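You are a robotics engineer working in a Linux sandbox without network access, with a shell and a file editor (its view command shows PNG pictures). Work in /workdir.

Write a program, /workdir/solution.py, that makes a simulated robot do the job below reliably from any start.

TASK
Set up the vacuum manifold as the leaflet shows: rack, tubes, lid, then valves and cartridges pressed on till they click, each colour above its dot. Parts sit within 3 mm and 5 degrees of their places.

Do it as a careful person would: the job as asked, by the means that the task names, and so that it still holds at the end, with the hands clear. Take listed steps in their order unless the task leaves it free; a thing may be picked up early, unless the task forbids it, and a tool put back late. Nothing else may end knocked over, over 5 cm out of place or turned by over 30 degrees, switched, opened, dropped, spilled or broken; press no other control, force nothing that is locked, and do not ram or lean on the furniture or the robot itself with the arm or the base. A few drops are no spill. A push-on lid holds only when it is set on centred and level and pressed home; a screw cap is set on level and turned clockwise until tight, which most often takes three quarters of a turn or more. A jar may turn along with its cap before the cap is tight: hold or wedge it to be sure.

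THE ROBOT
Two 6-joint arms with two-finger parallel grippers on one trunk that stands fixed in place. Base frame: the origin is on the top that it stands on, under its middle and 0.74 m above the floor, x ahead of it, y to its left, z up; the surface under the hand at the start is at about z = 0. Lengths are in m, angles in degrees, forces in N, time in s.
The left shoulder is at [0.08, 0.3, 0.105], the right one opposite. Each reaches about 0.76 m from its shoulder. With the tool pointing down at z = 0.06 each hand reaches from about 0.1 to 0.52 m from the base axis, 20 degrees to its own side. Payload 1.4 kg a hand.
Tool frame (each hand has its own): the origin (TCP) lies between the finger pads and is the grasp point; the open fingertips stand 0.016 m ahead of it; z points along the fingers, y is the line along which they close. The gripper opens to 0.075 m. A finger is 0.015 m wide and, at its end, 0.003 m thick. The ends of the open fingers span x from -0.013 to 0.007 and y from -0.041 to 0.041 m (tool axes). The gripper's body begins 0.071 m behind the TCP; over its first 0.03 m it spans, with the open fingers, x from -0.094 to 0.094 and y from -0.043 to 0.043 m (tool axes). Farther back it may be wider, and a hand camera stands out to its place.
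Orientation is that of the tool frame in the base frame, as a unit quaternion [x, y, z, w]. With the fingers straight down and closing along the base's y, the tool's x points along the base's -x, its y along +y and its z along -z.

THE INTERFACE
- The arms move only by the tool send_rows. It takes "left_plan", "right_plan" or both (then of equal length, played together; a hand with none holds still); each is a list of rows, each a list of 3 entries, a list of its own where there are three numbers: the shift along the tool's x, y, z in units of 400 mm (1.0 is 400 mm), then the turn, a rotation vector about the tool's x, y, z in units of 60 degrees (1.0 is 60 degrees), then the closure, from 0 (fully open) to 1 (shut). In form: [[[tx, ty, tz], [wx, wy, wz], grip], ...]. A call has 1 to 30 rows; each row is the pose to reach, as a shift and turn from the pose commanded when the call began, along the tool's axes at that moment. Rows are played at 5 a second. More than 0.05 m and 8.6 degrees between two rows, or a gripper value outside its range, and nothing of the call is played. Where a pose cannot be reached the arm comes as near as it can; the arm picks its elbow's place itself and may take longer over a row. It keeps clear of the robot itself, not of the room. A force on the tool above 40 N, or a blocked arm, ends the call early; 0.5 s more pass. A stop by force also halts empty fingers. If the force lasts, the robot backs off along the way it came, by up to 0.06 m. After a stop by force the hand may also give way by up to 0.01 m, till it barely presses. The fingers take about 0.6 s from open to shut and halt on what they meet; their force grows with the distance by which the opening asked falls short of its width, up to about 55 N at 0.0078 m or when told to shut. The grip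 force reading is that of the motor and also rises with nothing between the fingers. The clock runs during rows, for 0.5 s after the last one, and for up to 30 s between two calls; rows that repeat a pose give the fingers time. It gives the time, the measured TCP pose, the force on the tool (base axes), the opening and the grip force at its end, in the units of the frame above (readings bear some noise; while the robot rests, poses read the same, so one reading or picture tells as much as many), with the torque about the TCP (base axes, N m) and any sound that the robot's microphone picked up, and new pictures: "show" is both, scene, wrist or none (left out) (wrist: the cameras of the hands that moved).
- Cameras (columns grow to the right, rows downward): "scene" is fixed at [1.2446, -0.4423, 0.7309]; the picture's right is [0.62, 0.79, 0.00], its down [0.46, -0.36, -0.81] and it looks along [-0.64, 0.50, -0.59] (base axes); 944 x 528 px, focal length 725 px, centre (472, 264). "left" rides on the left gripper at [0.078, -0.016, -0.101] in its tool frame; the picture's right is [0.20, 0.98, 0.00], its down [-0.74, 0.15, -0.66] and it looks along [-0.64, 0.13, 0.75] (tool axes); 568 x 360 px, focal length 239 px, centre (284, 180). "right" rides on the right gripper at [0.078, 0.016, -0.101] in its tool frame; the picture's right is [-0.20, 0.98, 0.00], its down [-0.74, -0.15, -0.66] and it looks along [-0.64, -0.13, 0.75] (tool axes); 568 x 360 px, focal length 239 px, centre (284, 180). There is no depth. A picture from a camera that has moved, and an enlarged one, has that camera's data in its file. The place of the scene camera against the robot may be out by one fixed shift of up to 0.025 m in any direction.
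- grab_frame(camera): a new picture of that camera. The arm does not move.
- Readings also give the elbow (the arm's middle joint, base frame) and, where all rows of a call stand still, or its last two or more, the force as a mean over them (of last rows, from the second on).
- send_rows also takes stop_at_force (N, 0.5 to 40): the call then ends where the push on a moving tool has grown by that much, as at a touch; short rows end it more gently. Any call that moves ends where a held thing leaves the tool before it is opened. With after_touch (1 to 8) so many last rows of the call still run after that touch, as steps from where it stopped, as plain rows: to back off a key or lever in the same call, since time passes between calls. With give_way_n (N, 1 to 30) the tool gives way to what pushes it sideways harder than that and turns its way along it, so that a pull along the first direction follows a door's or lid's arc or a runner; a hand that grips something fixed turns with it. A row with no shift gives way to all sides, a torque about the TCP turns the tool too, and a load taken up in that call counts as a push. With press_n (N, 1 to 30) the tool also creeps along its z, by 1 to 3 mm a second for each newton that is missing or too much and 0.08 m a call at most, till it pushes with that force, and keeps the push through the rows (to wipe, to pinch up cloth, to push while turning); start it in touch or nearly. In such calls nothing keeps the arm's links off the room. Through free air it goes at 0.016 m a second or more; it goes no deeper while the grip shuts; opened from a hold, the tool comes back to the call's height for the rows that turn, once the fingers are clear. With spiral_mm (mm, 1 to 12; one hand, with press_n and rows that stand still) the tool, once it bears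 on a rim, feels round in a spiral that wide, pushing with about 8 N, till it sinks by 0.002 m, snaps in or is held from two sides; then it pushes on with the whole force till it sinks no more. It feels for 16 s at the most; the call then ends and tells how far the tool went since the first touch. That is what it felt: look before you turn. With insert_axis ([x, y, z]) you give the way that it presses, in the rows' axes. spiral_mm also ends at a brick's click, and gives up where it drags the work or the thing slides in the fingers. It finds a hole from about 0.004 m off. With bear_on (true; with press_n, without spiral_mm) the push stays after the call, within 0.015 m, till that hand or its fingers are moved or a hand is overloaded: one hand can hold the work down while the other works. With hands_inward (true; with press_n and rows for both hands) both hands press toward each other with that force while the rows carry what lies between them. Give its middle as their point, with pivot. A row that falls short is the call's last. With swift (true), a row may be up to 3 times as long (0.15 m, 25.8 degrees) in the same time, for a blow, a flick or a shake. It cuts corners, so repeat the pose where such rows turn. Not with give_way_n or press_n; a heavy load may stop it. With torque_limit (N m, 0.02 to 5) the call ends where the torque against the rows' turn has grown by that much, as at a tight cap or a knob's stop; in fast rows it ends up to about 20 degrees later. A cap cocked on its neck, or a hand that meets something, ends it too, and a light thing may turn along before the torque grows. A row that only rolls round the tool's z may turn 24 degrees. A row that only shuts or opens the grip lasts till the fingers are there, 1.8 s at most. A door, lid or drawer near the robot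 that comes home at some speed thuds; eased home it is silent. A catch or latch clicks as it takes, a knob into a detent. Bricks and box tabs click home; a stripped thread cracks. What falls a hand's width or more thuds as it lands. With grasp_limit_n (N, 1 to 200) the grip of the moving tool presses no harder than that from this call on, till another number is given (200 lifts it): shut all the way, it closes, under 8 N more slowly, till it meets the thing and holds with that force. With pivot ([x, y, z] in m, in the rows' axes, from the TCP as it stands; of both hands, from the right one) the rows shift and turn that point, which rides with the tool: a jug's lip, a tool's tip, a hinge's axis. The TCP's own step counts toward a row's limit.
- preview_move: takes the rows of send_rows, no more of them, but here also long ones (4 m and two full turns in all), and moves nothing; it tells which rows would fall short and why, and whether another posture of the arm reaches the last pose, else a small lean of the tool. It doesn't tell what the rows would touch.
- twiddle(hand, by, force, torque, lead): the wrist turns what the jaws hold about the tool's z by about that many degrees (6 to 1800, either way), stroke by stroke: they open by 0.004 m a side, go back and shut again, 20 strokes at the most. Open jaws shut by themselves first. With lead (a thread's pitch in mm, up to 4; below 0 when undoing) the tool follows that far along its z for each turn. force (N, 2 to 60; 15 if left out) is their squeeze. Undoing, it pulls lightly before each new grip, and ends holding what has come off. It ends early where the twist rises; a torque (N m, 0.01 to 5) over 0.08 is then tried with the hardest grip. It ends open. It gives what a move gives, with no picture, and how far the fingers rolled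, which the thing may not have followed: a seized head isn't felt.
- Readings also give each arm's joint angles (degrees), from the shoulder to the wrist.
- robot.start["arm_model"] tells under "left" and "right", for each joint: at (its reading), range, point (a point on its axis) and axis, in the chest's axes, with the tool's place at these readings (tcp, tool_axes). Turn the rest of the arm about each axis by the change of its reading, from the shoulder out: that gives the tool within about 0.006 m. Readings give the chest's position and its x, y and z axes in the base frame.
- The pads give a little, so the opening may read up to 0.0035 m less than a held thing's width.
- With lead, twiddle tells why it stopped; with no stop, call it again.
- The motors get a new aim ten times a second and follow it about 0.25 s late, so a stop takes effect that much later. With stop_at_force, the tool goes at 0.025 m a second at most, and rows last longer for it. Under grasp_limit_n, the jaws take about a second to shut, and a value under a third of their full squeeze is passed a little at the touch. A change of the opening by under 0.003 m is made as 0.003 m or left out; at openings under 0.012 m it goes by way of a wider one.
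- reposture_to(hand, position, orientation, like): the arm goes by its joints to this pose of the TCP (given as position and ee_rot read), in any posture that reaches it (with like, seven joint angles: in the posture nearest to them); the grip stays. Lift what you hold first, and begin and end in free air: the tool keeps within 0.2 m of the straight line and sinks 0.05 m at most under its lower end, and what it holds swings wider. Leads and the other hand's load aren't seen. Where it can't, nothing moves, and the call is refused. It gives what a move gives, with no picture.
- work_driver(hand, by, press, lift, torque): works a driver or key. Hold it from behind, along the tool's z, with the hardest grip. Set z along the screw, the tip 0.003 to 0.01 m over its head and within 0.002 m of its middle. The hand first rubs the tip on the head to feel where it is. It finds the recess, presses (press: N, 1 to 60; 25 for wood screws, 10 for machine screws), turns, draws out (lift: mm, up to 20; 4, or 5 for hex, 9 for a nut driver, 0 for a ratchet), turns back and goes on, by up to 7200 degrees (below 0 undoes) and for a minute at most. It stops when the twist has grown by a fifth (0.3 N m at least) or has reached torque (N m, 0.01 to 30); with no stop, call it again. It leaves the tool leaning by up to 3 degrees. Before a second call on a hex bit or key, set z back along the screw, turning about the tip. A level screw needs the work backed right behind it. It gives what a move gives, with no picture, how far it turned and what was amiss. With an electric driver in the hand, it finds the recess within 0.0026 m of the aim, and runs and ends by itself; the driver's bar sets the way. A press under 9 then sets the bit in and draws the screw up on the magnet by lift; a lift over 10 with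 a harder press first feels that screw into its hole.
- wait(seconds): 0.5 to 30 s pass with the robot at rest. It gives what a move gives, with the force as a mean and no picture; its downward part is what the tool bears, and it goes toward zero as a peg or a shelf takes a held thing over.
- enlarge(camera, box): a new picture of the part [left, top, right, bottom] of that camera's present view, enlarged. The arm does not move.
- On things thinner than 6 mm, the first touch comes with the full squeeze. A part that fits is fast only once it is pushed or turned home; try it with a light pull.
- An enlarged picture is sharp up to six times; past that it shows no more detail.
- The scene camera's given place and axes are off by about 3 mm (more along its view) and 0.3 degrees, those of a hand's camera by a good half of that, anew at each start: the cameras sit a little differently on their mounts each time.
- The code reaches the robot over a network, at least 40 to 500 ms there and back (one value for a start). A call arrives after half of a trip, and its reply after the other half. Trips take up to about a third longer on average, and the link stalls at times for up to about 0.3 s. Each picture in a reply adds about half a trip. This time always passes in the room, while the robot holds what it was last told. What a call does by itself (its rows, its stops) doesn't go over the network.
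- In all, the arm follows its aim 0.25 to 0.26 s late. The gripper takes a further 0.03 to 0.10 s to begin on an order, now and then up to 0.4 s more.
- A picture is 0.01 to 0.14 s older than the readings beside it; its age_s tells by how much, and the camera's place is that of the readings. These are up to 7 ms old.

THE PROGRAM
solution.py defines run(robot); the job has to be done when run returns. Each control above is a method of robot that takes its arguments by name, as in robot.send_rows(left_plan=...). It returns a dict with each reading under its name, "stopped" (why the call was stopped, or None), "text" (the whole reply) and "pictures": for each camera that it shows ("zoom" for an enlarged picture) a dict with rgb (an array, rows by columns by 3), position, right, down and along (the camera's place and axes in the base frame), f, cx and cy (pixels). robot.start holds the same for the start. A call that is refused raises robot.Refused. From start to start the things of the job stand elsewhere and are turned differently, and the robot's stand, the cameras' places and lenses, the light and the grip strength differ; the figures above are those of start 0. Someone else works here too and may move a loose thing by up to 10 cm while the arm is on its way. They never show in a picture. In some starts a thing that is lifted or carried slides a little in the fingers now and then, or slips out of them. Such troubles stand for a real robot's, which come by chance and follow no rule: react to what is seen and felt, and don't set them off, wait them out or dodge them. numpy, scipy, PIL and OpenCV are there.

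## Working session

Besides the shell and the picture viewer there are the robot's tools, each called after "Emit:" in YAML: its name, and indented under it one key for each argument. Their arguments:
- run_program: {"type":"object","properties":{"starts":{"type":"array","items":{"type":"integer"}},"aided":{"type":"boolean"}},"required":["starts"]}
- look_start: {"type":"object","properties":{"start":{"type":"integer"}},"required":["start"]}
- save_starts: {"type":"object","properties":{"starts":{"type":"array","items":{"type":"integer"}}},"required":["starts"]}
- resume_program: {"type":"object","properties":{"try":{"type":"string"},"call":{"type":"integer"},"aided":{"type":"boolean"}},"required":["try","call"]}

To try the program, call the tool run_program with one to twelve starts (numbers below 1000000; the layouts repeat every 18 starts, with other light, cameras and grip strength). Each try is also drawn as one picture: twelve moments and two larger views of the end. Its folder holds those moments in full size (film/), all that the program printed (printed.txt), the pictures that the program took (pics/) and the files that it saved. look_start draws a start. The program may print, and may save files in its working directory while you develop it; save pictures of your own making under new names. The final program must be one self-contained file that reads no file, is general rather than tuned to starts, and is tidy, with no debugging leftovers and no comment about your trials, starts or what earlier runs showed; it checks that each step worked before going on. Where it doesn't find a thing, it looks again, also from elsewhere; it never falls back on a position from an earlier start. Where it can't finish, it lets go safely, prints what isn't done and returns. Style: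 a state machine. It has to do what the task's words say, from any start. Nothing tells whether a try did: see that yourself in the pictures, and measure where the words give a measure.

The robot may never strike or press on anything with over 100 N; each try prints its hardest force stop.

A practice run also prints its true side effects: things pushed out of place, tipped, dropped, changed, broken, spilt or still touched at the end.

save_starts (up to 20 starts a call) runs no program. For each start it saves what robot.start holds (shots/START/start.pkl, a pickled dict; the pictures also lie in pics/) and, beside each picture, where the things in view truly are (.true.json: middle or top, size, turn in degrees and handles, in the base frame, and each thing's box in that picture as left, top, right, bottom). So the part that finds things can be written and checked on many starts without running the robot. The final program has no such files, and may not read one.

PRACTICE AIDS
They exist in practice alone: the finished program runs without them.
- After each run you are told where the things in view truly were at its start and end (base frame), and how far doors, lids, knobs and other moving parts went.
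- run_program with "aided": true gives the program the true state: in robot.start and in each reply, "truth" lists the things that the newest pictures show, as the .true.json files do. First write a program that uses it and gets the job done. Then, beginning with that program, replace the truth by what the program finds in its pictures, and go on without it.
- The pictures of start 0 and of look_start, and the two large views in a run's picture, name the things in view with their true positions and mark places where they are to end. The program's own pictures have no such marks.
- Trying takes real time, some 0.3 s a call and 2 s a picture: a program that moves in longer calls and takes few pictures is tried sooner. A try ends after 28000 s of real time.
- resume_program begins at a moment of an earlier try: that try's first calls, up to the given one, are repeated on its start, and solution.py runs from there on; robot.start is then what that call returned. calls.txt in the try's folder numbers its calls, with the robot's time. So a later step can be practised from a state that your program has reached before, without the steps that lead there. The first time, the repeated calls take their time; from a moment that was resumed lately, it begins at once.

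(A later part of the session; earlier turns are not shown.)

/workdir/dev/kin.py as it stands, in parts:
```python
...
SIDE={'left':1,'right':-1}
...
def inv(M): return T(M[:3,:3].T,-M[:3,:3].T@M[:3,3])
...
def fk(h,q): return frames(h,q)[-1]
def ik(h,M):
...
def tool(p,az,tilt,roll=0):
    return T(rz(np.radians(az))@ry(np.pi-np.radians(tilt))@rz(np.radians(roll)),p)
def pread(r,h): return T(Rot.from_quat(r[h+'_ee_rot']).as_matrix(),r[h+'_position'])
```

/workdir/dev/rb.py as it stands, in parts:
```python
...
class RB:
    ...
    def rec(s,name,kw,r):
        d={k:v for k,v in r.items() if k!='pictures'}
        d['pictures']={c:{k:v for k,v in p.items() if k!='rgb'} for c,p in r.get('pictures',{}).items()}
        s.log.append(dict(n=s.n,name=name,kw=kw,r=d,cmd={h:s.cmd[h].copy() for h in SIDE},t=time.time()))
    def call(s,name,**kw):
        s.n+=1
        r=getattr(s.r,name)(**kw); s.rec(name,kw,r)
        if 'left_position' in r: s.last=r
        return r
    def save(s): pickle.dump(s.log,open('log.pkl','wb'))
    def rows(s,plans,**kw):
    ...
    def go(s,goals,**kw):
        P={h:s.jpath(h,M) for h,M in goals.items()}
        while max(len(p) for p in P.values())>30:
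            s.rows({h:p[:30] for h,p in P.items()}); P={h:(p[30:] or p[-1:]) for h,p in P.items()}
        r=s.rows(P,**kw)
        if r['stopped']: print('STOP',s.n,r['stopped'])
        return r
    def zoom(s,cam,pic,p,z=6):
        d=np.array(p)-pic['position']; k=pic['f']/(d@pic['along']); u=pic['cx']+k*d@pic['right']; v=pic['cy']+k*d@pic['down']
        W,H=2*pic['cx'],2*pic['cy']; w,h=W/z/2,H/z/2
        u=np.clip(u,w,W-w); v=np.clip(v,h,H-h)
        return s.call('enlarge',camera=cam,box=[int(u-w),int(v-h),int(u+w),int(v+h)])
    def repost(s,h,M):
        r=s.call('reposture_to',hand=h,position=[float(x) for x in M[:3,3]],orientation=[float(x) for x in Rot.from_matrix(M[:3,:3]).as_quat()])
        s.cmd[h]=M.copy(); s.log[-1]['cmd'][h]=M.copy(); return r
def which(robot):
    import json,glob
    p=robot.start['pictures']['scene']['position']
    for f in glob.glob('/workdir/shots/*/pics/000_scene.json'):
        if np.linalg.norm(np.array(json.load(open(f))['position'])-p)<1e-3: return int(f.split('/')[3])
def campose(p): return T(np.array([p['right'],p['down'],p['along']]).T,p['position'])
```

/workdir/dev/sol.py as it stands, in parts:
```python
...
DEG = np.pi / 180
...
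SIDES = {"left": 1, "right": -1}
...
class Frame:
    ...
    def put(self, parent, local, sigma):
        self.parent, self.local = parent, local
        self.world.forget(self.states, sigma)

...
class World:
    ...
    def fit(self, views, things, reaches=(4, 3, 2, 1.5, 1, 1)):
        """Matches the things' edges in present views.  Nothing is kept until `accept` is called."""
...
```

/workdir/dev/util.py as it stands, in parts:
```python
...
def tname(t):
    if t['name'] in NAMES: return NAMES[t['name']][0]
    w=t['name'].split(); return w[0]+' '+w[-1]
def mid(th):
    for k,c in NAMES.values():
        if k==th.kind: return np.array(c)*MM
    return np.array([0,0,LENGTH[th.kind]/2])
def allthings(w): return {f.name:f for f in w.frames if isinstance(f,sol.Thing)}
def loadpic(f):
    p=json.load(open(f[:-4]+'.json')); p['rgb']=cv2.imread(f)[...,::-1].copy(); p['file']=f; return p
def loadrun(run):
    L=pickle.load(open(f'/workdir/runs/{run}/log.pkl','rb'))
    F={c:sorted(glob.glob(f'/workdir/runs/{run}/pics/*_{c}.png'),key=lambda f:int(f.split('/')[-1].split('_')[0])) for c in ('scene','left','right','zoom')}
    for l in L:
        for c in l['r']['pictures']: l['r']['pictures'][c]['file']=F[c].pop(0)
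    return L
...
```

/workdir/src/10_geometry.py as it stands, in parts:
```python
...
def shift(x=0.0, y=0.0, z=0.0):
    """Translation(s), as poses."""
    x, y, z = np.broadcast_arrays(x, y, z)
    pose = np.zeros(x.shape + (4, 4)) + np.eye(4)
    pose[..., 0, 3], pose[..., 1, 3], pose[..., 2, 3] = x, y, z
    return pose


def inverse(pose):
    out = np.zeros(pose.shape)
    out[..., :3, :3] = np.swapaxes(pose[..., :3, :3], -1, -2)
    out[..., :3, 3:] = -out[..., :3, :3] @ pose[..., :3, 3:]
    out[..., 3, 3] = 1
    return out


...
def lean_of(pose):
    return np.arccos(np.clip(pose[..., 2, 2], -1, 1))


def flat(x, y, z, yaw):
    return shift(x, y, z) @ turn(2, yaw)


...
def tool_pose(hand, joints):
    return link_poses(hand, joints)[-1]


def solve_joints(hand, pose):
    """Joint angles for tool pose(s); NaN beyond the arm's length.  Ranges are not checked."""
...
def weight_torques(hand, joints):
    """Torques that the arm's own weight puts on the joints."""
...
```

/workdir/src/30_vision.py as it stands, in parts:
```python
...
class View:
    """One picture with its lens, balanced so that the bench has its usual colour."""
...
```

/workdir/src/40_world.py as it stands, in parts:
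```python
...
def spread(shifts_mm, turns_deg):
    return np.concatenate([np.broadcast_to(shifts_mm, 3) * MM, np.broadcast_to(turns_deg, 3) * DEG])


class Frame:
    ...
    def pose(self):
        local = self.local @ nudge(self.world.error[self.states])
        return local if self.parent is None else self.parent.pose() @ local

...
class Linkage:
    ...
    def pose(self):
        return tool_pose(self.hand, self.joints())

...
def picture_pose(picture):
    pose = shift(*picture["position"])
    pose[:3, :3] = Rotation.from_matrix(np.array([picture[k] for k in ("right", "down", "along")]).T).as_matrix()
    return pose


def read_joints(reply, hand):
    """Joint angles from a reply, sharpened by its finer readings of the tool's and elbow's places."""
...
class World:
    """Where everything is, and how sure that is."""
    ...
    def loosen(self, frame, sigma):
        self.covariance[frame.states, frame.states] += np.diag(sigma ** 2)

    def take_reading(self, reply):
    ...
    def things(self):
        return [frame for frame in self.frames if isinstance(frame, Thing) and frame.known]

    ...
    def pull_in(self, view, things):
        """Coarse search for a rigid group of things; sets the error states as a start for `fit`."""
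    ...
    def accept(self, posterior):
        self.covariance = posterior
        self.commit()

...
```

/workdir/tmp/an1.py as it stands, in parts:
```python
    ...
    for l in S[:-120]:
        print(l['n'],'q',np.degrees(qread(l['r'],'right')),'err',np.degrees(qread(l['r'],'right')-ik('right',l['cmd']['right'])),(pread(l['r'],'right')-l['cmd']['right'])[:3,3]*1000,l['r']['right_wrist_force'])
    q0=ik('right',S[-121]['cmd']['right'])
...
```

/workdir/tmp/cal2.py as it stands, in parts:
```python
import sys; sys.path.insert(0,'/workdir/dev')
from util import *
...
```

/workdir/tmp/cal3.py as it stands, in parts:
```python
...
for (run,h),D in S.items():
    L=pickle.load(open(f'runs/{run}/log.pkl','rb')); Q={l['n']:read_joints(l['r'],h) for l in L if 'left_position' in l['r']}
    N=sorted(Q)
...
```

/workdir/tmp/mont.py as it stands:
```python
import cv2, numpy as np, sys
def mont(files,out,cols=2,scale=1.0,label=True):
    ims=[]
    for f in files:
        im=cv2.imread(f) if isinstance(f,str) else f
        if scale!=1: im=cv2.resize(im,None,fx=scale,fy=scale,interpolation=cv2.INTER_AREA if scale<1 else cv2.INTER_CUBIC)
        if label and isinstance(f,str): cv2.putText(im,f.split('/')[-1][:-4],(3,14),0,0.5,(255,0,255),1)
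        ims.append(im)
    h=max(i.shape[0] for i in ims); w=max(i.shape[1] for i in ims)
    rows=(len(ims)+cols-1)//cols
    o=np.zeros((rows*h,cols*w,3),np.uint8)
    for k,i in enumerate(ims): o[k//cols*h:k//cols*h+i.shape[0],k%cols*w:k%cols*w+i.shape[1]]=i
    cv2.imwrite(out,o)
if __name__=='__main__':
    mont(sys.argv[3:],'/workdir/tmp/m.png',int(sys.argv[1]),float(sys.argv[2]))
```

```bash
cd /workdir && ls runs/*/pics | head -150 | tr '\n' ' '; python3 tmp/mont.py 2 1 runs/004_start9/pics/*zoom.png
```

```text
runs/002_start0/pics: 000_left.json 000_left.png 000_right.json 000_right.png 000_scene.json 000_scene.png 001_zoom.json 001_zoom.png 002_zoom.json 002_zoom.png 003_zoom.json 003_zoom.png 004_zoom.json 004_zoom.png 005_zoom.json 005_zoom.png 006_zoom.json 006_zoom.png 007_zoom.json 007_zoom.png 008_zoom.json 008_zoom.png 009_zoom.json 009_zoom.png 010_zoom.json 010_zoom.png 011_zoom.json 011_zoom.png 012_zoom.json 012_zoom.png 013_left.json 013_left.png  runs/003_start1/pics: 000_left.json 000_left.png 000_right.json 000_right.png 000_scene.json 000_scene.png 002_left.json 002_left.png 002_right.json 002_right.png 002_scene.json 002_scene.png 003_zoom.json 003_zoom.png 004_zoom.json 004_zoom.png 005_right.json 005_right.png 006_zoom.json 006_zoom.png 007_zoom.json 007_zoom.png 008_right.json 008_right.png 010_zoom.json 010_zoom.png 011_zoom.json 011_zoom.png 012_right.json 012_right.png 013_zoom.json 013_zoom.png 014_zoom.json 014_zoom.png 015_right.json 015_right.png 017_zoom.json 017_zoom.png 018_zoom.json 018_zoom.png  runs/003_start2/pics: 000_left.json 000_left.png 000_right.json 000_right.png 000_scene.json 000_scene.png 002_left.json 002_left.png 002_right.json 002_right.png 002_scene.json 002_scene.png 003_zoom.json 003_zoom.png 004_zoom.json 004_zoom.png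 005_right.json 005_right.png 006_zoom.json 006_zoom.png 007_zoom.json 007_zoom.png 008_right.json 008_right.png 010_zoom.json 010_zoom.png 011_zoom.json 011_zoom.png 012_right.json 012_right.png 013_zoom.json 013_zoom.png 014_zoom.json 014_zoom.png 015_right.json 015_right.png 017_zoom.json 017_zoom.png 018_zoom.json 018_zoom.png  runs/004_start1/pics: 000_left.json 000_left.png 000_right.json 000_right.png 000_scene.json 000_scene.png  runs/004_start13/pics: 000_left.json 000_left.png 000_right.json 000_right.png 000_scene.json 000_scene.png 003_zoom.json 003_zoom.png 004_zoom.json 004_zoom.png 005_zoom.json 005_zoom.png 006_zoom.json 006_zoom.png 007_left.json 007_left.png 009_left.json 009_left.png 010_left.json 010_left.png 012_left.json 012_left.png 013_left.json 
```

View /workdir/tmp/m.png

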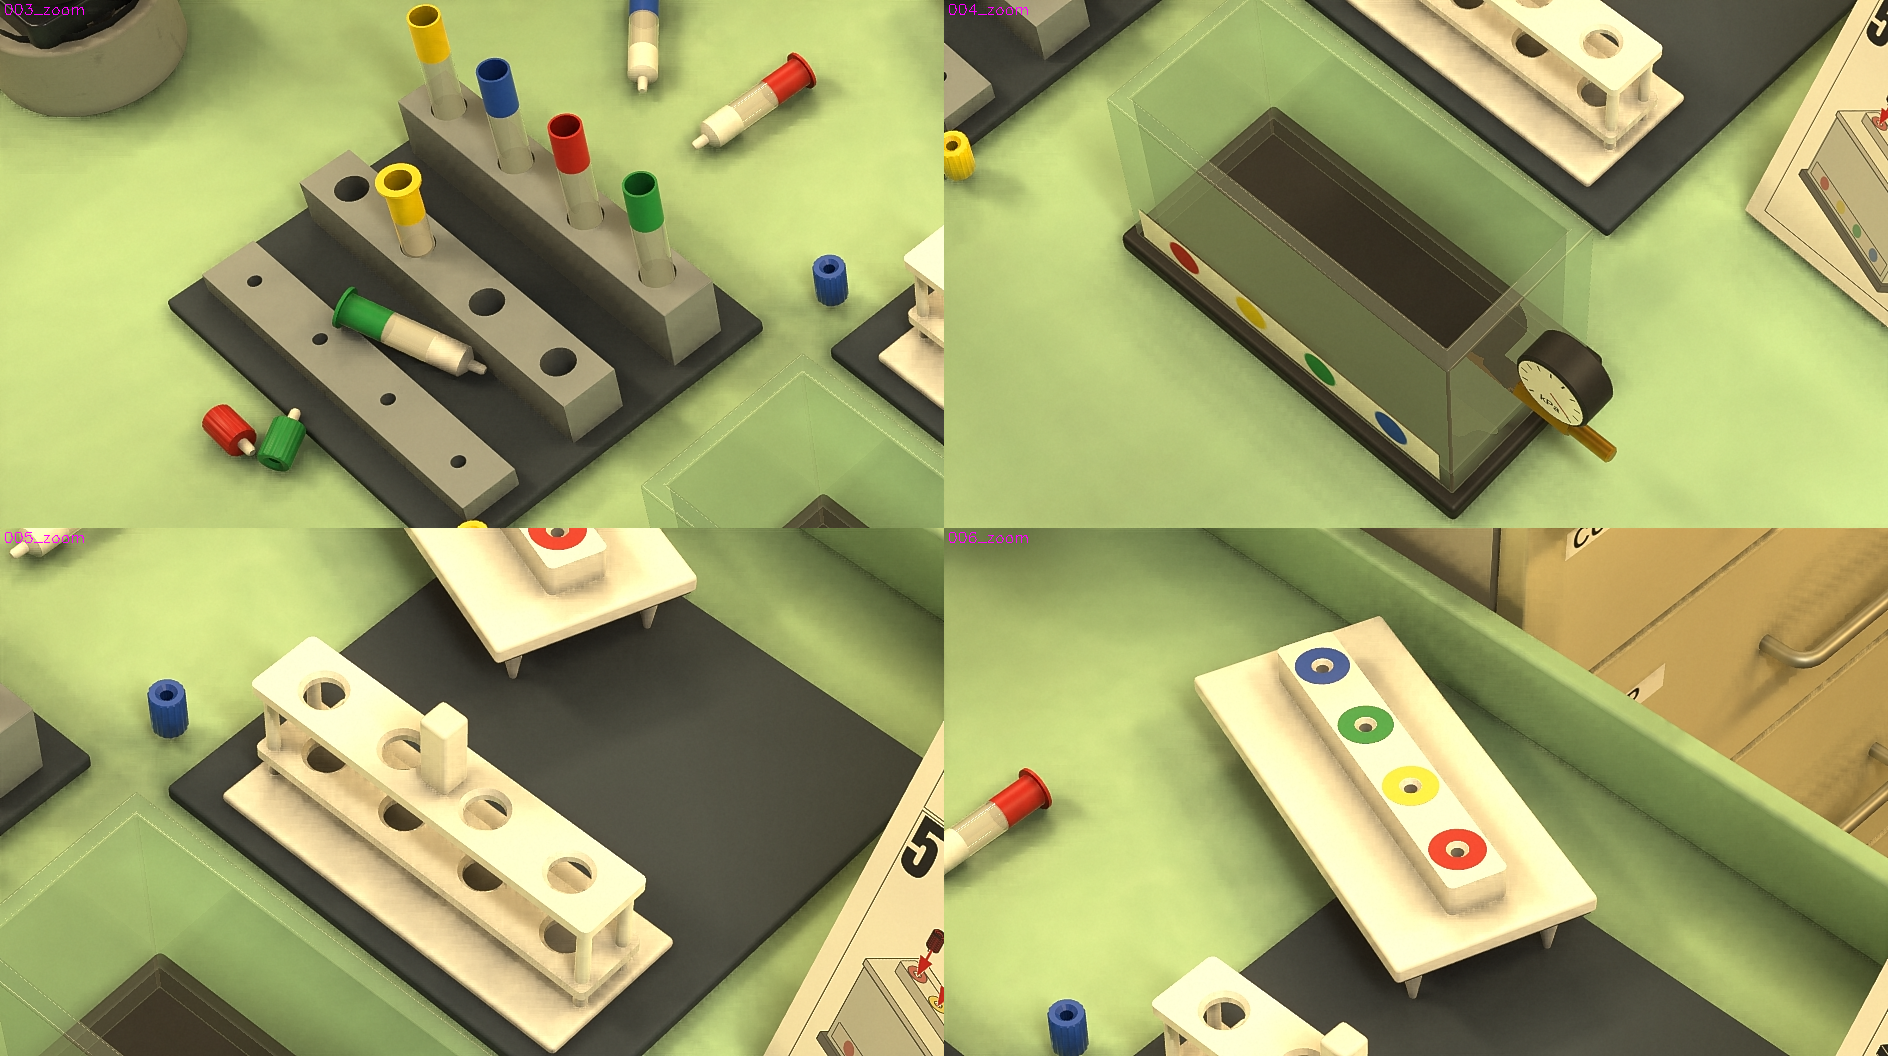

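```bash
cd /workdir && cp solution.py tmp/exp004.py && cat > solution.py <<'EOF'
import sys; sys.path.insert(0,'/workdir/dev')
from rb import *
np.set_printoptions(precision=2,suppress=True,linewidth=170)
PARK={h:tool((0.36,0.3*s,0.24),0,35) for h,s in SIDE.items()}
A=np.radians([0.3,1.1,0.8,0.8,0.8,0.6])
def ramp(b,pics):
    M={'right':tool((0.66,-0.15,0.25),25,75),'left':tool((0.27,0.1,0.16),-45,10)}
    b.go(M); q={h:ik(h,M[h]) for h in M}
    seq=list(np.arange(0,2.6,0.2))+list(np.arange(2.6,-2.6,-0.2))+list(np.arange(-2.6,2.61,0.2))
    for a in seq:
        b.rows({h:[fk(h,q[h]+A*a)] for h in M})
        if pics: b.call('grab_frame',camera='left')
    for n in (3,10):
      for a in (-4,4,-3,-5,-8,0,3,8):
        c={h:ik(h,b.cmd[h]) for h in M}
        b.rows({h:[fk(h,c[h]+(q[h]+A*a*[1,.5,-.6,1,1,1]-c[h])*(k+1)/n) for k in range(n)] for h in M}); b.rows({h:[b.cmd[h]] for h in M})
def camtouch(b):
    h='right'; sc=b.r.start['pictures']['scene']
    M=tool((0.66,-0.2,0.16),10,75); b.go({h:M})
    C=inv(pread(b.r.start,h))@campose(b.r.start['pictures'][h])
    for z in (0.12,0.10,0.09,0.08,0.07,0.06,0.05,0.04,0.03,0.02,0.0,-0.02,-0.04):
        M[2,3]=z; r=b.rows({h:[M,M]})
    b.zoom('scene',sc,(pread(r,h)@C)[:3,3],6); b.zoom('scene',sc,(pread(r,h)@C)[:3,3]+[0,0,.06],2.5)
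    M[2,3]=0.2; b.go({h:M})
def run(robot):
    b=RB(robot); n=which(robot)
    try:
        for h in SIDE: b.repost(h,PARK[h])
        ramp(b,n in(9,13))
        if n in (0,3): camtouch(b)
    finally: b.save()
EOF
```

```text
(no output)
```

Emit:
run_program:
  starts: [0,3,9,13]
  aided: true

```text
start 0: the program ran to its end; ended at 140 s after 118 calls; force stops 1, the hardest at 40 N; side effects: none; picture: runs/005_start0/film.png
truly, at the start (base frame, m): manifold tank middle [0.572, 0.038, 0.062], turned 178.0 degrees; collection rack middle [0.55, 0.172, 0.057], turned 0.0 degrees; manifold lid middle [0.55, 0.295, 0.035], turned 0.0 degrees; red collection tube middle [0.315, 0.079, 0.058], turned 0.0 degrees; yellow collection tube middle [0.211, 0.079, 0.058], turned 0.0 degrees; green collection tube middle [0.367, 0.079, 0.058], turned 0.0 degrees; blue collection tube middle [0.263, 0.079, 0.058], turned 0.0 degrees; red flow valve middle [0.254, -0.07, 0.023], turned 129.0 degrees; red extraction cartridge middle [0.121, 0.032, 0.009], turned -137.0 degrees; yellow flow valve middle [0.419, -0.091, 0.015], turned -178.0 degrees; yellow extraction cartridge middle [0.263, 0.017, 0.045], turned 0.0 degrees; green flow valve middle [0.27, -0.014, 0.016], turned -1.0 degrees; green extraction cartridge middle [0.315, 0.017, 0.045], turned 0.0 degrees; blue flow valve middle [0.492, -0.055, 0.015], turned 156.0 degrees; blue extraction cartridge middle [0.259, 0.165, 0.009], turned -76.0 degrees; lid board middle [0.55, 0.24, 0.004], turned 0.0 degrees
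truly, at the end (base frame, m): manifold tank middle [0.572, 0.038, 0.062], turned 178.0 degrees; collection rack middle [0.55, 0.172, 0.057], turned 0.0 degrees; manifold lid middle [0.55, 0.295, 0.035], turned 0.0 degrees; red collection tube middle [0.315, 0.079, 0.058], turned 0.0 degrees; yellow collection tube middle [0.211, 0.079, 0.058], turned 0.0 degrees; green collection tube middle [0.367, 0.079, 0.058], turned 0.0 degrees; blue collection tube middle [0.263, 0.079, 0.058], turned 0.0 degrees; red flow valve middle [0.254, -0.07, 0.023], turned 129.0 degrees; red extraction cartridge middle [0.121, 0.032, 0.009], turned -137.0 degrees; yellow flow valve middle [0.419, -0.091, 0.015], turned -178.0 degrees; yellow extraction cartridge middle [0.263, 0.017, 0.045], turned 0.0 degrees; green flow valve middle [0.27, -0.014, 0.016], turned -1.0 degrees; green extraction cartridge middle [0.315, 0.017, 0.045], turned 0.0 degrees; blue flow valve middle [0.492, -0.055, 0.015], turned 156.0 degrees; blue extraction cartridge middle [0.259, 0.165, 0.009], turned -76.0 degrees; cartridge board middle [0.289, 0.017, 0.023], turned 0.0 degrees

start 3: the program ran to its end; ended at 115 s after 118 calls; force stops 1, the hardest at 40 N; side effects: none; picture: runs/005_start3/film.png
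truly, at the start (base frame, m): manifold tank middle [0.637, 0.049, 0.062], turned -2.0 degrees; collection rack middle [0.55, 0.172, 0.057], turned 0.0 degrees; manifold lid middle [0.44, 0.329, 0.031], turned 153.0 degrees; red collection tube middle [0.316, 0.082, 0.058], turned 0.0 degrees; yellow collection tube middle [0.212, 0.082, 0.058], turned 0.0 degrees; green collection tube middle [0.368, 0.082, 0.058], turned 0.0 degrees; blue collection tube middle [0.264, 0.082, 0.058], turned 0.0 degrees; red flow valve middle [0.295, -0.088, 0.015], turned 177.0 degrees; red extraction cartridge middle [0.131, 0.139, 0.009], turned -21.0 degrees; yellow flow valve middle [0.346, -0.01, 0.016], turned 174.0 degrees; yellow extraction cartridge middle [0.264, 0.02, 0.045], turned 0.0 degrees; green flow valve middle [0.212, -0.042, 0.027], turned 0.0 degrees; green extraction cartridge middle [0.316, 0.02, 0.045], turned 0.0 degrees; blue flow valve middle [0.153, 0.081, 0.008], turned -89.0 degrees; blue extraction cartridge middle [0.231, -0.124, 0.009], turned -2.0 degrees; lid board middle [0.55, 0.24, 0.004], turned 0.0 degrees
truly, at the end (base frame, m): manifold tank middle [0.637, 0.049, 0.062], turned -2.0 degrees; collection rack middle [0.55, 0.172, 0.057], turned 0.0 degrees; manifold lid middle [0.44, 0.329, 0.031], turned 153.0 degrees; red collection tube middle [0.316, 0.082, 0.058], turned 0.0 degrees; yellow collection tube middle [0.212, 0.082, 0.058], turned 0.0 degrees; green collection tube middle [0.368, 0.082, 0.058], turned 0.0 degrees; blue collection tube middle [0.264, 0.082, 0.058], turned 0.0 degrees; red flow valve middle [0.295, -0.088, 0.015], turned 177.0 degrees; red extraction cartridge middle [0.131, 0.139, 0.009], turned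 -21.0 degrees; yellow flow valve middle [0.346, -0.01, 0.016], turned 174.0 degrees; yellow extraction cartridge middle [0.264, 0.02, 0.045], turned 0.0 degrees; green flow valve middle [0.212, -0.042, 0.027], turned 0.0 degrees; green extraction cartridge middle [0.316, 0.02, 0.045], turned 0.0 degrees; blue flow valve middle [0.153, 0.081, 0.008], turned -89.0 degrees; blue extraction cartridge middle [0.231, -0.124, 0.009], turned -2.0 degrees; cartridge board middle [0.29, 0.02, 0.023], turned 0.0 degrees

start 9: the program ran to its end; ended at 138 s after 167 calls; force stops 0; side effects: none; picture: runs/005_start9/film.png
truly, at the start (base frame, m): manifold tank middle [0.628, 0.017, 0.062], turned 2.0 degrees; collection rack middle [0.55, 0.172, 0.057], turned 0.0 degrees; manifold lid middle [0.427, 0.331, 0.031], turned 159.0 degrees; red collection tube middle [0.316, 0.082, 0.058], turned 0.0 degrees; yellow collection tube middle [0.212, 0.082, 0.058], turned 0.0 degrees; green collection tube middle [0.368, 0.082, 0.058], turned 0.0 degrees; blue collection tube middle [0.264, 0.082, 0.058], turned 0.0 degrees; red flow valve middle [0.272, -0.1, 0.008], turned 89.0 degrees; red extraction cartridge middle [0.291, 0.205, 0.009], turned 178.0 degrees; yellow flow valve middle [0.41, -0.066, 0.015], turned 137.0 degrees; yellow extraction cartridge middle [0.264, 0.02, 0.045], turned 0.0 degrees; green flow valve middle [0.291, -0.085, 0.009], turned 41.0 degrees; green extraction cartridge middle [0.298, -0.012, 0.022], turned -63.0 degrees; blue flow valve middle [0.412, 0.149, 0.015], turned 90.0 degrees; blue extraction cartridge middle [0.213, 0.201, 0.009], turned -132.0 degrees; lid board middle [0.55, 0.24, 0.004], turned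 0.0 degrees
truly, at the end (base frame, m): manifold tank middle [0.628, 0.017, 0.062], turned 2.0 degrees; collection rack middle [0.55, 0.172, 0.057], turned 0.0 degrees; manifold lid middle [0.427, 0.331, 0.031], turned 159.0 degrees; red collection tube middle [0.316, 0.082, 0.058], turned 0.0 degrees; yellow collection tube middle [0.212, 0.082, 0.058], turned 0.0 degrees; green collection tube middle [0.368, 0.082, 0.058], turned 0.0 degrees; blue collection tube middle [0.264, 0.082, 0.058], turned 0.0 degrees; red flow valve middle [0.272, -0.1, 0.008], turned 89.0 degrees; red extraction cartridge middle [0.291, 0.205, 0.009], turned 178.0 degrees; yellow flow valve middle [0.41, -0.066, 0.015], turned 137.0 degrees; yellow extraction cartridge middle [0.264, 0.02, 0.045], turned 0.0 degrees; green flow valve middle [0.291, -0.085, 0.009], turned 41.0 degrees; green extraction cartridge middle [0.298, -0.012, 0.022], turned -63.0 degrees; blue flow valve middle [0.412, 0.149, 0.015], turned 90.0 degrees; blue extraction cartridge middle [0.213, 0.201, 0.009], turned -132.0 degrees; cartridge board middle [0.29, 0.02, 0.023], turned 0.0 degrees

start 13: the program ran to its end; ended at 151 s after 167 calls; force stops 0; side effects: none; picture: runs/005_start13/film.png
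truly, at the start (base frame, m): manifold tank middle [0.584, 0.002, 0.062], turned 2.0 degrees; collection rack middle [0.543, 0.153, 0.057], turned -162.0 degrees; manifold lid middle [0.385, 0.338, 0.031], turned 175.0 degrees; red collection tube middle [0.316, 0.082, 0.058], turned 0.0 degrees; yellow collection tube middle [0.212, 0.082, 0.058], turned 0.0 degrees; green collection tube middle [0.368, 0.082, 0.058], turned 0.0 degrees; blue collection tube middle [0.264, 0.082, 0.058], turned 0.0 degrees; red flow valve middle [0.261, -0.073, 0.023], turned -3.0 degrees; red extraction cartridge middle [0.116, 0.055, 0.009], turned 166.0 degrees; yellow flow valve middle [0.433, -0.029, 0.008], turned 106.0 degrees; yellow extraction cartridge middle [0.264, 0.02, 0.045], turned 0.0 degrees; green flow valve middle [0.219, -0.013, 0.023], turned 43.0 degrees; green extraction cartridge middle [0.316, 0.02, 0.045], turned 0.0 degrees; blue flow valve middle [0.359, 0.224, 0.015], turned -48.0 degrees; blue extraction cartridge middle [0.158, -0.122, 0.009], turned 151.0 degrees; lid board middle [0.536, 0.259, 0.004], turned 3.0 degrees
truly, at the end (base frame, m): manifold tank middle [0.584, 0.002, 0.062], turned 2.0 degrees; collection rack middle [0.543, 0.153, 0.057], turned -162.0 degrees; manifold lid middle [0.385, 0.338, 0.031], turned 175.0 degrees; red collection tube middle [0.316, 0.082, 0.058], turned 0.0 degrees; yellow collection tube middle [0.212, 0.082, 0.058], turned 0.0 degrees; green collection tube middle [0.368, 0.082, 0.058], turned 0.0 degrees; blue collection tube middle [0.264, 0.082, 0.058], turned 0.0 degrees; red flow valve middle [0.261, -0.073, 0.023], turned -3.0 degrees; red extraction cartridge middle [0.116, 0.055, 0.009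], turned 166.0 degrees; yellow flow valve middle [0.433, -0.029, 0.008], turned 106.0 degrees; yellow extraction cartridge middle [0.264, 0.02, 0.045], turned 0.0 degrees; green flow valve middle [0.219, -0.013, 0.023], turned 43.0 degrees; green extraction cartridge middle [0.316, 0.02, 0.045], turned 0.0 degrees; blue flow valve middle [0.359, 0.224, 0.015], turned -48.0 degrees; blue extraction cartridge middle [0.158, -0.122, 0.009], turned 151.0 degrees; cartridge board middle [0.29, 0.02, 0.023], turned 0.0 degrees
```

```bash
cd /workdir && cat > dev/plot.py <<'EOF'
import cv2,numpy as np
COL=[(200,0,0),(0,0,220),(0,150,0),(0,140,255),(180,0,180),(150,150,0),(0,0,0),(120,120,120)]
def plot(series,title='',w=380,h=260,lines=True):
    im=np.full((h,w,3),255,np.uint8); X=np.concatenate([np.asarray(s[0],float) for s in series]); Y=np.concatenate([np.asarray(s[1],float) for s in series])
    x0,x1,y0,y1=np.nanmin(X),np.nanmax(X)+1e-9,np.nanmin(Y),np.nanmax(Y)+1e-9
    f=lambda x,y:(int(45+(x-x0)/(x1-x0)*(w-55)),int(h-20-(y-y0)/(y1-y0)*(h-40)))
    if y0<0<y1: cv2.line(im,f(x0,0),f(x1,0),(200,200,200))
    if x0<0<x1: cv2.line(im,f(0,y0),f(0,y1),(200,200,200))
    for k,(x,y) in enumerate(series):
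        P=[f(a,b) for a,b in zip(x,y) if np.isfinite(a+b)]
        for p in P: cv2.circle(im,p,2,COL[k%8],-1)
        if lines: cv2.polylines(im,[np.array(P)],False,COL[k%8],1,cv2.LINE_AA)
    for t,p in ((f'{y1:.2f}',(0,25)),(f'{y0:.2f}',(0,h-20)),(f'{x0:.2f}',(40,h-4)),(f'{x1:.2f}',(w-50,h-4)),(title,(70,13))): cv2.putText(im,t,p,0,0.42,(0,0,0),1,cv2.LINE_AA)
    return im
EOF
cat > tmp/an5.py <<'EOF'
import sys; sys.path.insert(0,'/workdir/dev')
from util import *; from plot import plot
ims=[]
for h in SIDES:
    S=[[] for _ in range(6)]
    for n in (0,3,9,13):
        L=[l for l in loadrun(f'005_start{n}') if l['name']=='send_rows']
        L=L[:67]
        c=np.array([solve_joints(h,l['cmd'][h]) for l in L])/DEG; q=np.array([read_joints(l['r'],h) for l in L])/DEG
        for j in range(6): S[j].append((c[:,j]-c[0,j],q[:,j]-c[0,j]))
    ims+=[plot(s,f'{h} J{j+1}',w=500,h=330) for j,s in enumerate(S)]
mont(ims,'tmp/m.png',3)
EOF
python3 tmp/an5.py
```

```text
(no output)
```

View /workdir/tmp/m.png

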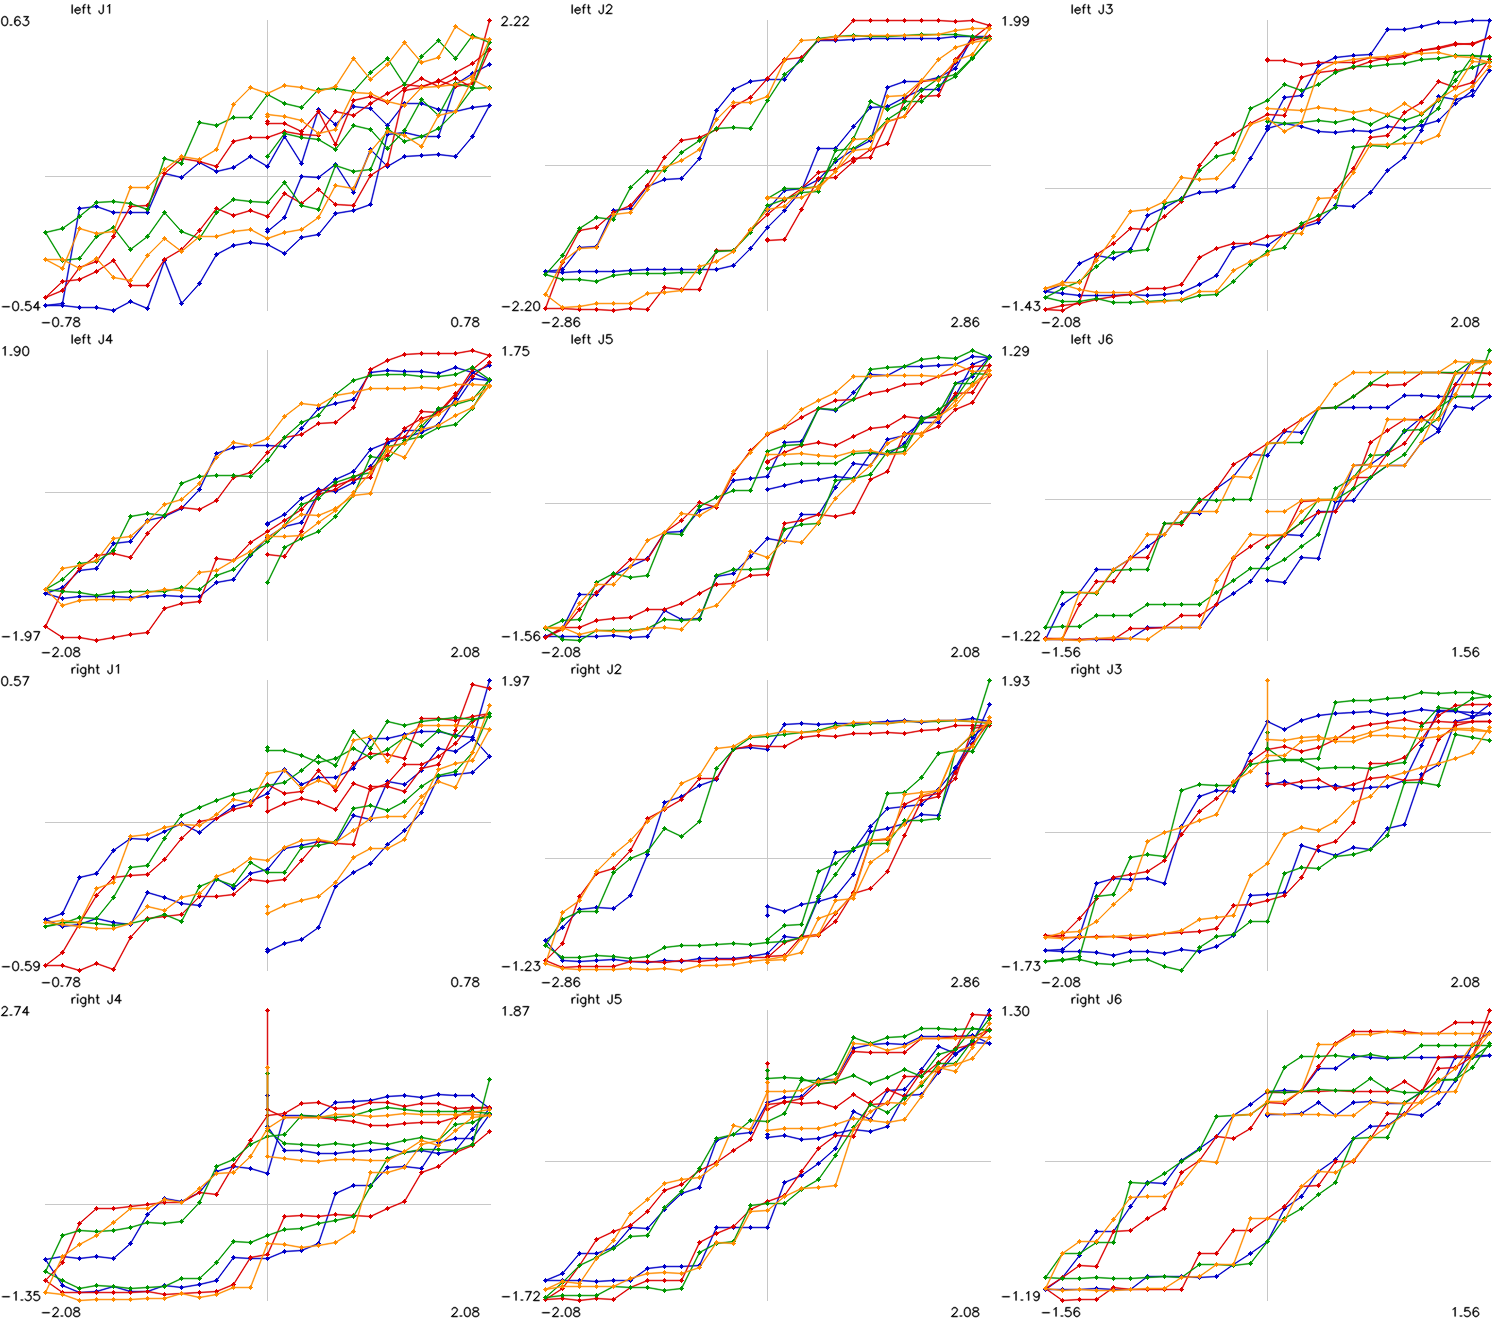

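```bash
cd /workdir && cat > tmp/an5b.py <<'EOF'
import sys; sys.path.insert(0,'/workdir/dev')
from util import *; from plot import plot
ims=[]
for n in (9,13):
    L=loadrun(f'005_start{n}'); st=L[0]['r']
    w=World(st); A=allthings(w)
    for t in st['truth']+[dict(name='cartridge board',centre=[.29,.02,.023],yaw=0,tilt=0)]:
        th=A[tname(t)]
        if t['tilt']>0: continue
        P=flat(*t['centre'],t['yaw']*DEG)@shift(*-mid(th)); P[2,3]=round(P[2,3]/0.004)*0.004
        th.put(None,P,spread((.3,.3,.01),(.01,.01,.3)) if th.kind not in('stand','tube') else spread(.01,.01)); th.known=True
    h='left'; R=[]
    for l in L[1:]:
        if 'left_position' in l['r']: last=l['r']
        if h in l['r']['pictures']:
            w.take_reading(last); w.loosen(w.hands[h],spread(2,1))
            v=View(h,loadpic(l['r']['pictures'][h]['file']))
            if not R: w.pull_in(v,w.things())
            post,tally=w.fit([v],w.things(),(6,4,3,2,2,1.5,1,1)); w.accept(post)
            R.append((solve_joints(h,l['cmd'][h]),w.arms[h].read,solve_joints(h,w.hands[h].pose()),w.hands[h].pose()[:3,3].repeat(2),tool_pose(h,w.arms[h].read)[:3,3].repeat(2)))
    print(sum(tally.values()),weight_torques(h,R[0][1]),R[0][1]/DEG)
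    c,q,t,P,Q=np.array(R).transpose(1,0,2); c,q,t=c/DEG,q/DEG,t/DEG
    ims+=[plot([((c-q)[:,j],(t-q)[:,j]-np.median((t-q)[:,j]))],f'{n} J{j+1} true-read vs lag',w=400) for j in range(6)]
    ims+=[plot([(np.arange(len(P)),1000*(P[:,j]-P[:,j].mean())),(np.arange(len(P)),1000*(Q[:,j]-Q[:,j].mean()))],'xyz'[j//2],w=400) for j in (0,2)]
mont(ims,'tmp/m.png',4)
for n in (0,3):
    L=loadrun(f'005_start{n}'); C=inverse(tool_pose('right',read_joints(L[0]['r'],'right')))@picture_pose(L[0]['r']['pictures']['right'])
    for l in L[-17:-3]:
        r=l['r']; P=tool_pose('right',read_joints(r,'right')); print(l['cmd']['right'][2,3],P[2,3].round(4),(P@C)[2,3].round(4),(180-lean_of(P)/DEG).round(1),r['right_wrist_force'],r['stopped'],r['chest position'])
mont(sorted(glob.glob('runs/005_start[03]/pics/*zoom.png')),'tmp/m1.png',2,0.7)
EOF
python3 tmp/an5b.py
```

```text
[563. 712.] [ 0.    5.79  5.19  0.49 -0.   -0.  ] [-43.59   4.27  91.51  73.31   0.62   0.89]
[584. 775.] [ 0.    5.77  5.17  0.47 -0.01  0.  ] [-43.42   4.28  91.66  73.92   0.78   1.2 ]
0.16000001000852998 0.1326 0.0946 69.8 [5.7, 1.1, 0.0] None [-0.0001, -0.0001, 0.1049]
0.12 0.1326 0.0831 75.2 [1.3, 0.4, 2.0] None [-0.0001, -0.0001, 0.1049]
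0.1 0.1093 0.0603 75.0 [0.8, -0.2, 2.2] None [-0.0001, -0.0001, 0.1049]
0.09 0.1041 0.0538 75.6 [0.6, -0.5, 2.7] None [-0.0001, -0.0001, 0.1049]
0.08 0.0912 0.0413 75.4 [0.9, 0.3, 2.1] None [-0.0001, -0.0001, 0.1049]
0.07 0.0817 0.0316 75.5 [1.5, 0.0, 1.4] None [-0.0001, -0.0001, 0.1049]
0.06 0.0717 0.0217 75.5 [0.5, 0.0, 2.2] None [-0.0001, -0.0001, 0.1049]
0.05 0.0712 0.0192 76.4 [-0.4, -0.1, 4.6] None [-0.0001, -0.0001, 0.1049]
0.04 0.0737 0.0189 77.8 [-2.9, 0.9, 8.7] None [-0.0001, -0.0001, 0.1049]
0.03 0.0763 0.0188 79.2 [-5.9, -0.2, 11.5] None [-0.0001, -0.0001, 0.1049]
0.02 0.0796 0.0188 80.8 [-7.8, -1.0, 14.3] None [-0.0001, -0.0001, 0.1049]
0.0 0.0865 0.0184 84.6 [-9.9, -1.5, 19.8] None [-0.0001, -0.0001, 0.1049]
-0.02 0.0947 0.0178 89.4 [-15.4, -3.2, 23.7] None [-0.0001, -0.0001, 0.1049]
-0.04 0.1047 0.0215 93.0 [1.5, 0.5, -0.3] stopped in row 2 (right hand): the force on the tool passed its limit at 40 N (the readings are from after the stop); the commanded pose is now the measured one [-0.0001, -0.0001, 0.1049]
0.16000001000852998 0.132 0.094 69.9 [6.0, 1.8, 0.0] None [0.0, 0.0, 0.1049]
0.12 0.1328 0.0833 75.3 [0.9, 0.2, 1.9] None [0.0, 0.0, 0.1049]
0.1 0.1104 0.0614 75.1 [-0.4, -0.1, 1.4] None [0.0, 0.0, 0.1049]
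0.09 0.1044 0.0541 75.7 [0.4, 0.4, 2.0] None [0.0, 0.0, 0.1049]
0.08 0.0926 0.0425 75.6 [-0.1, -0.3, 2.0] None [0.0, 0.0, 0.1049]
0.07 0.083 0.033 75.5 [-0.2, 0.4, 2.5] None [0.0, 0.0, 0.1049]
0.06 0.0792 0.0282 76.0 [-3.1, 0.0, 8.7] None [0.0, 0.0, 0.1049]
0.05 0.0811 0.0279 77.1 [-3.4, -0.8, 8.7] None [0.0, 0.0, 0.1049]
0.04 0.0827 0.0275 78.1 [-6.0, 0.0, 11.5] None [0.0, 0.0, 0.1049]
0.03 0.0848 0.0272 79.3 [-7.5, -1.2, 15.5] None [0.0, 0.0, 0.1049]
0.02 0.0871 0.027 80.5 [-11.0, -1.8, 19.7] None [0.0, 0.0, 0.1049]
0.0 0.0933 0.0265 84.1 [-15.6, -4.1, 25.9] None [0.0, 0.0, 0.1049]
-0.02 0.109 0.0334 88.8 [0.3, 0.5, 1.7] stopped in row 2 (right hand): the force on the tool passed its limit at 40 N (the readings are from after the stop); the commanded pose is now the measured one [0.0, 0.0, 0.1049]
-0.04 0.1093 0.032 89.7 [-6.6, -1.2, 7.8] None [0.0, 0.0, 0.1049]
```

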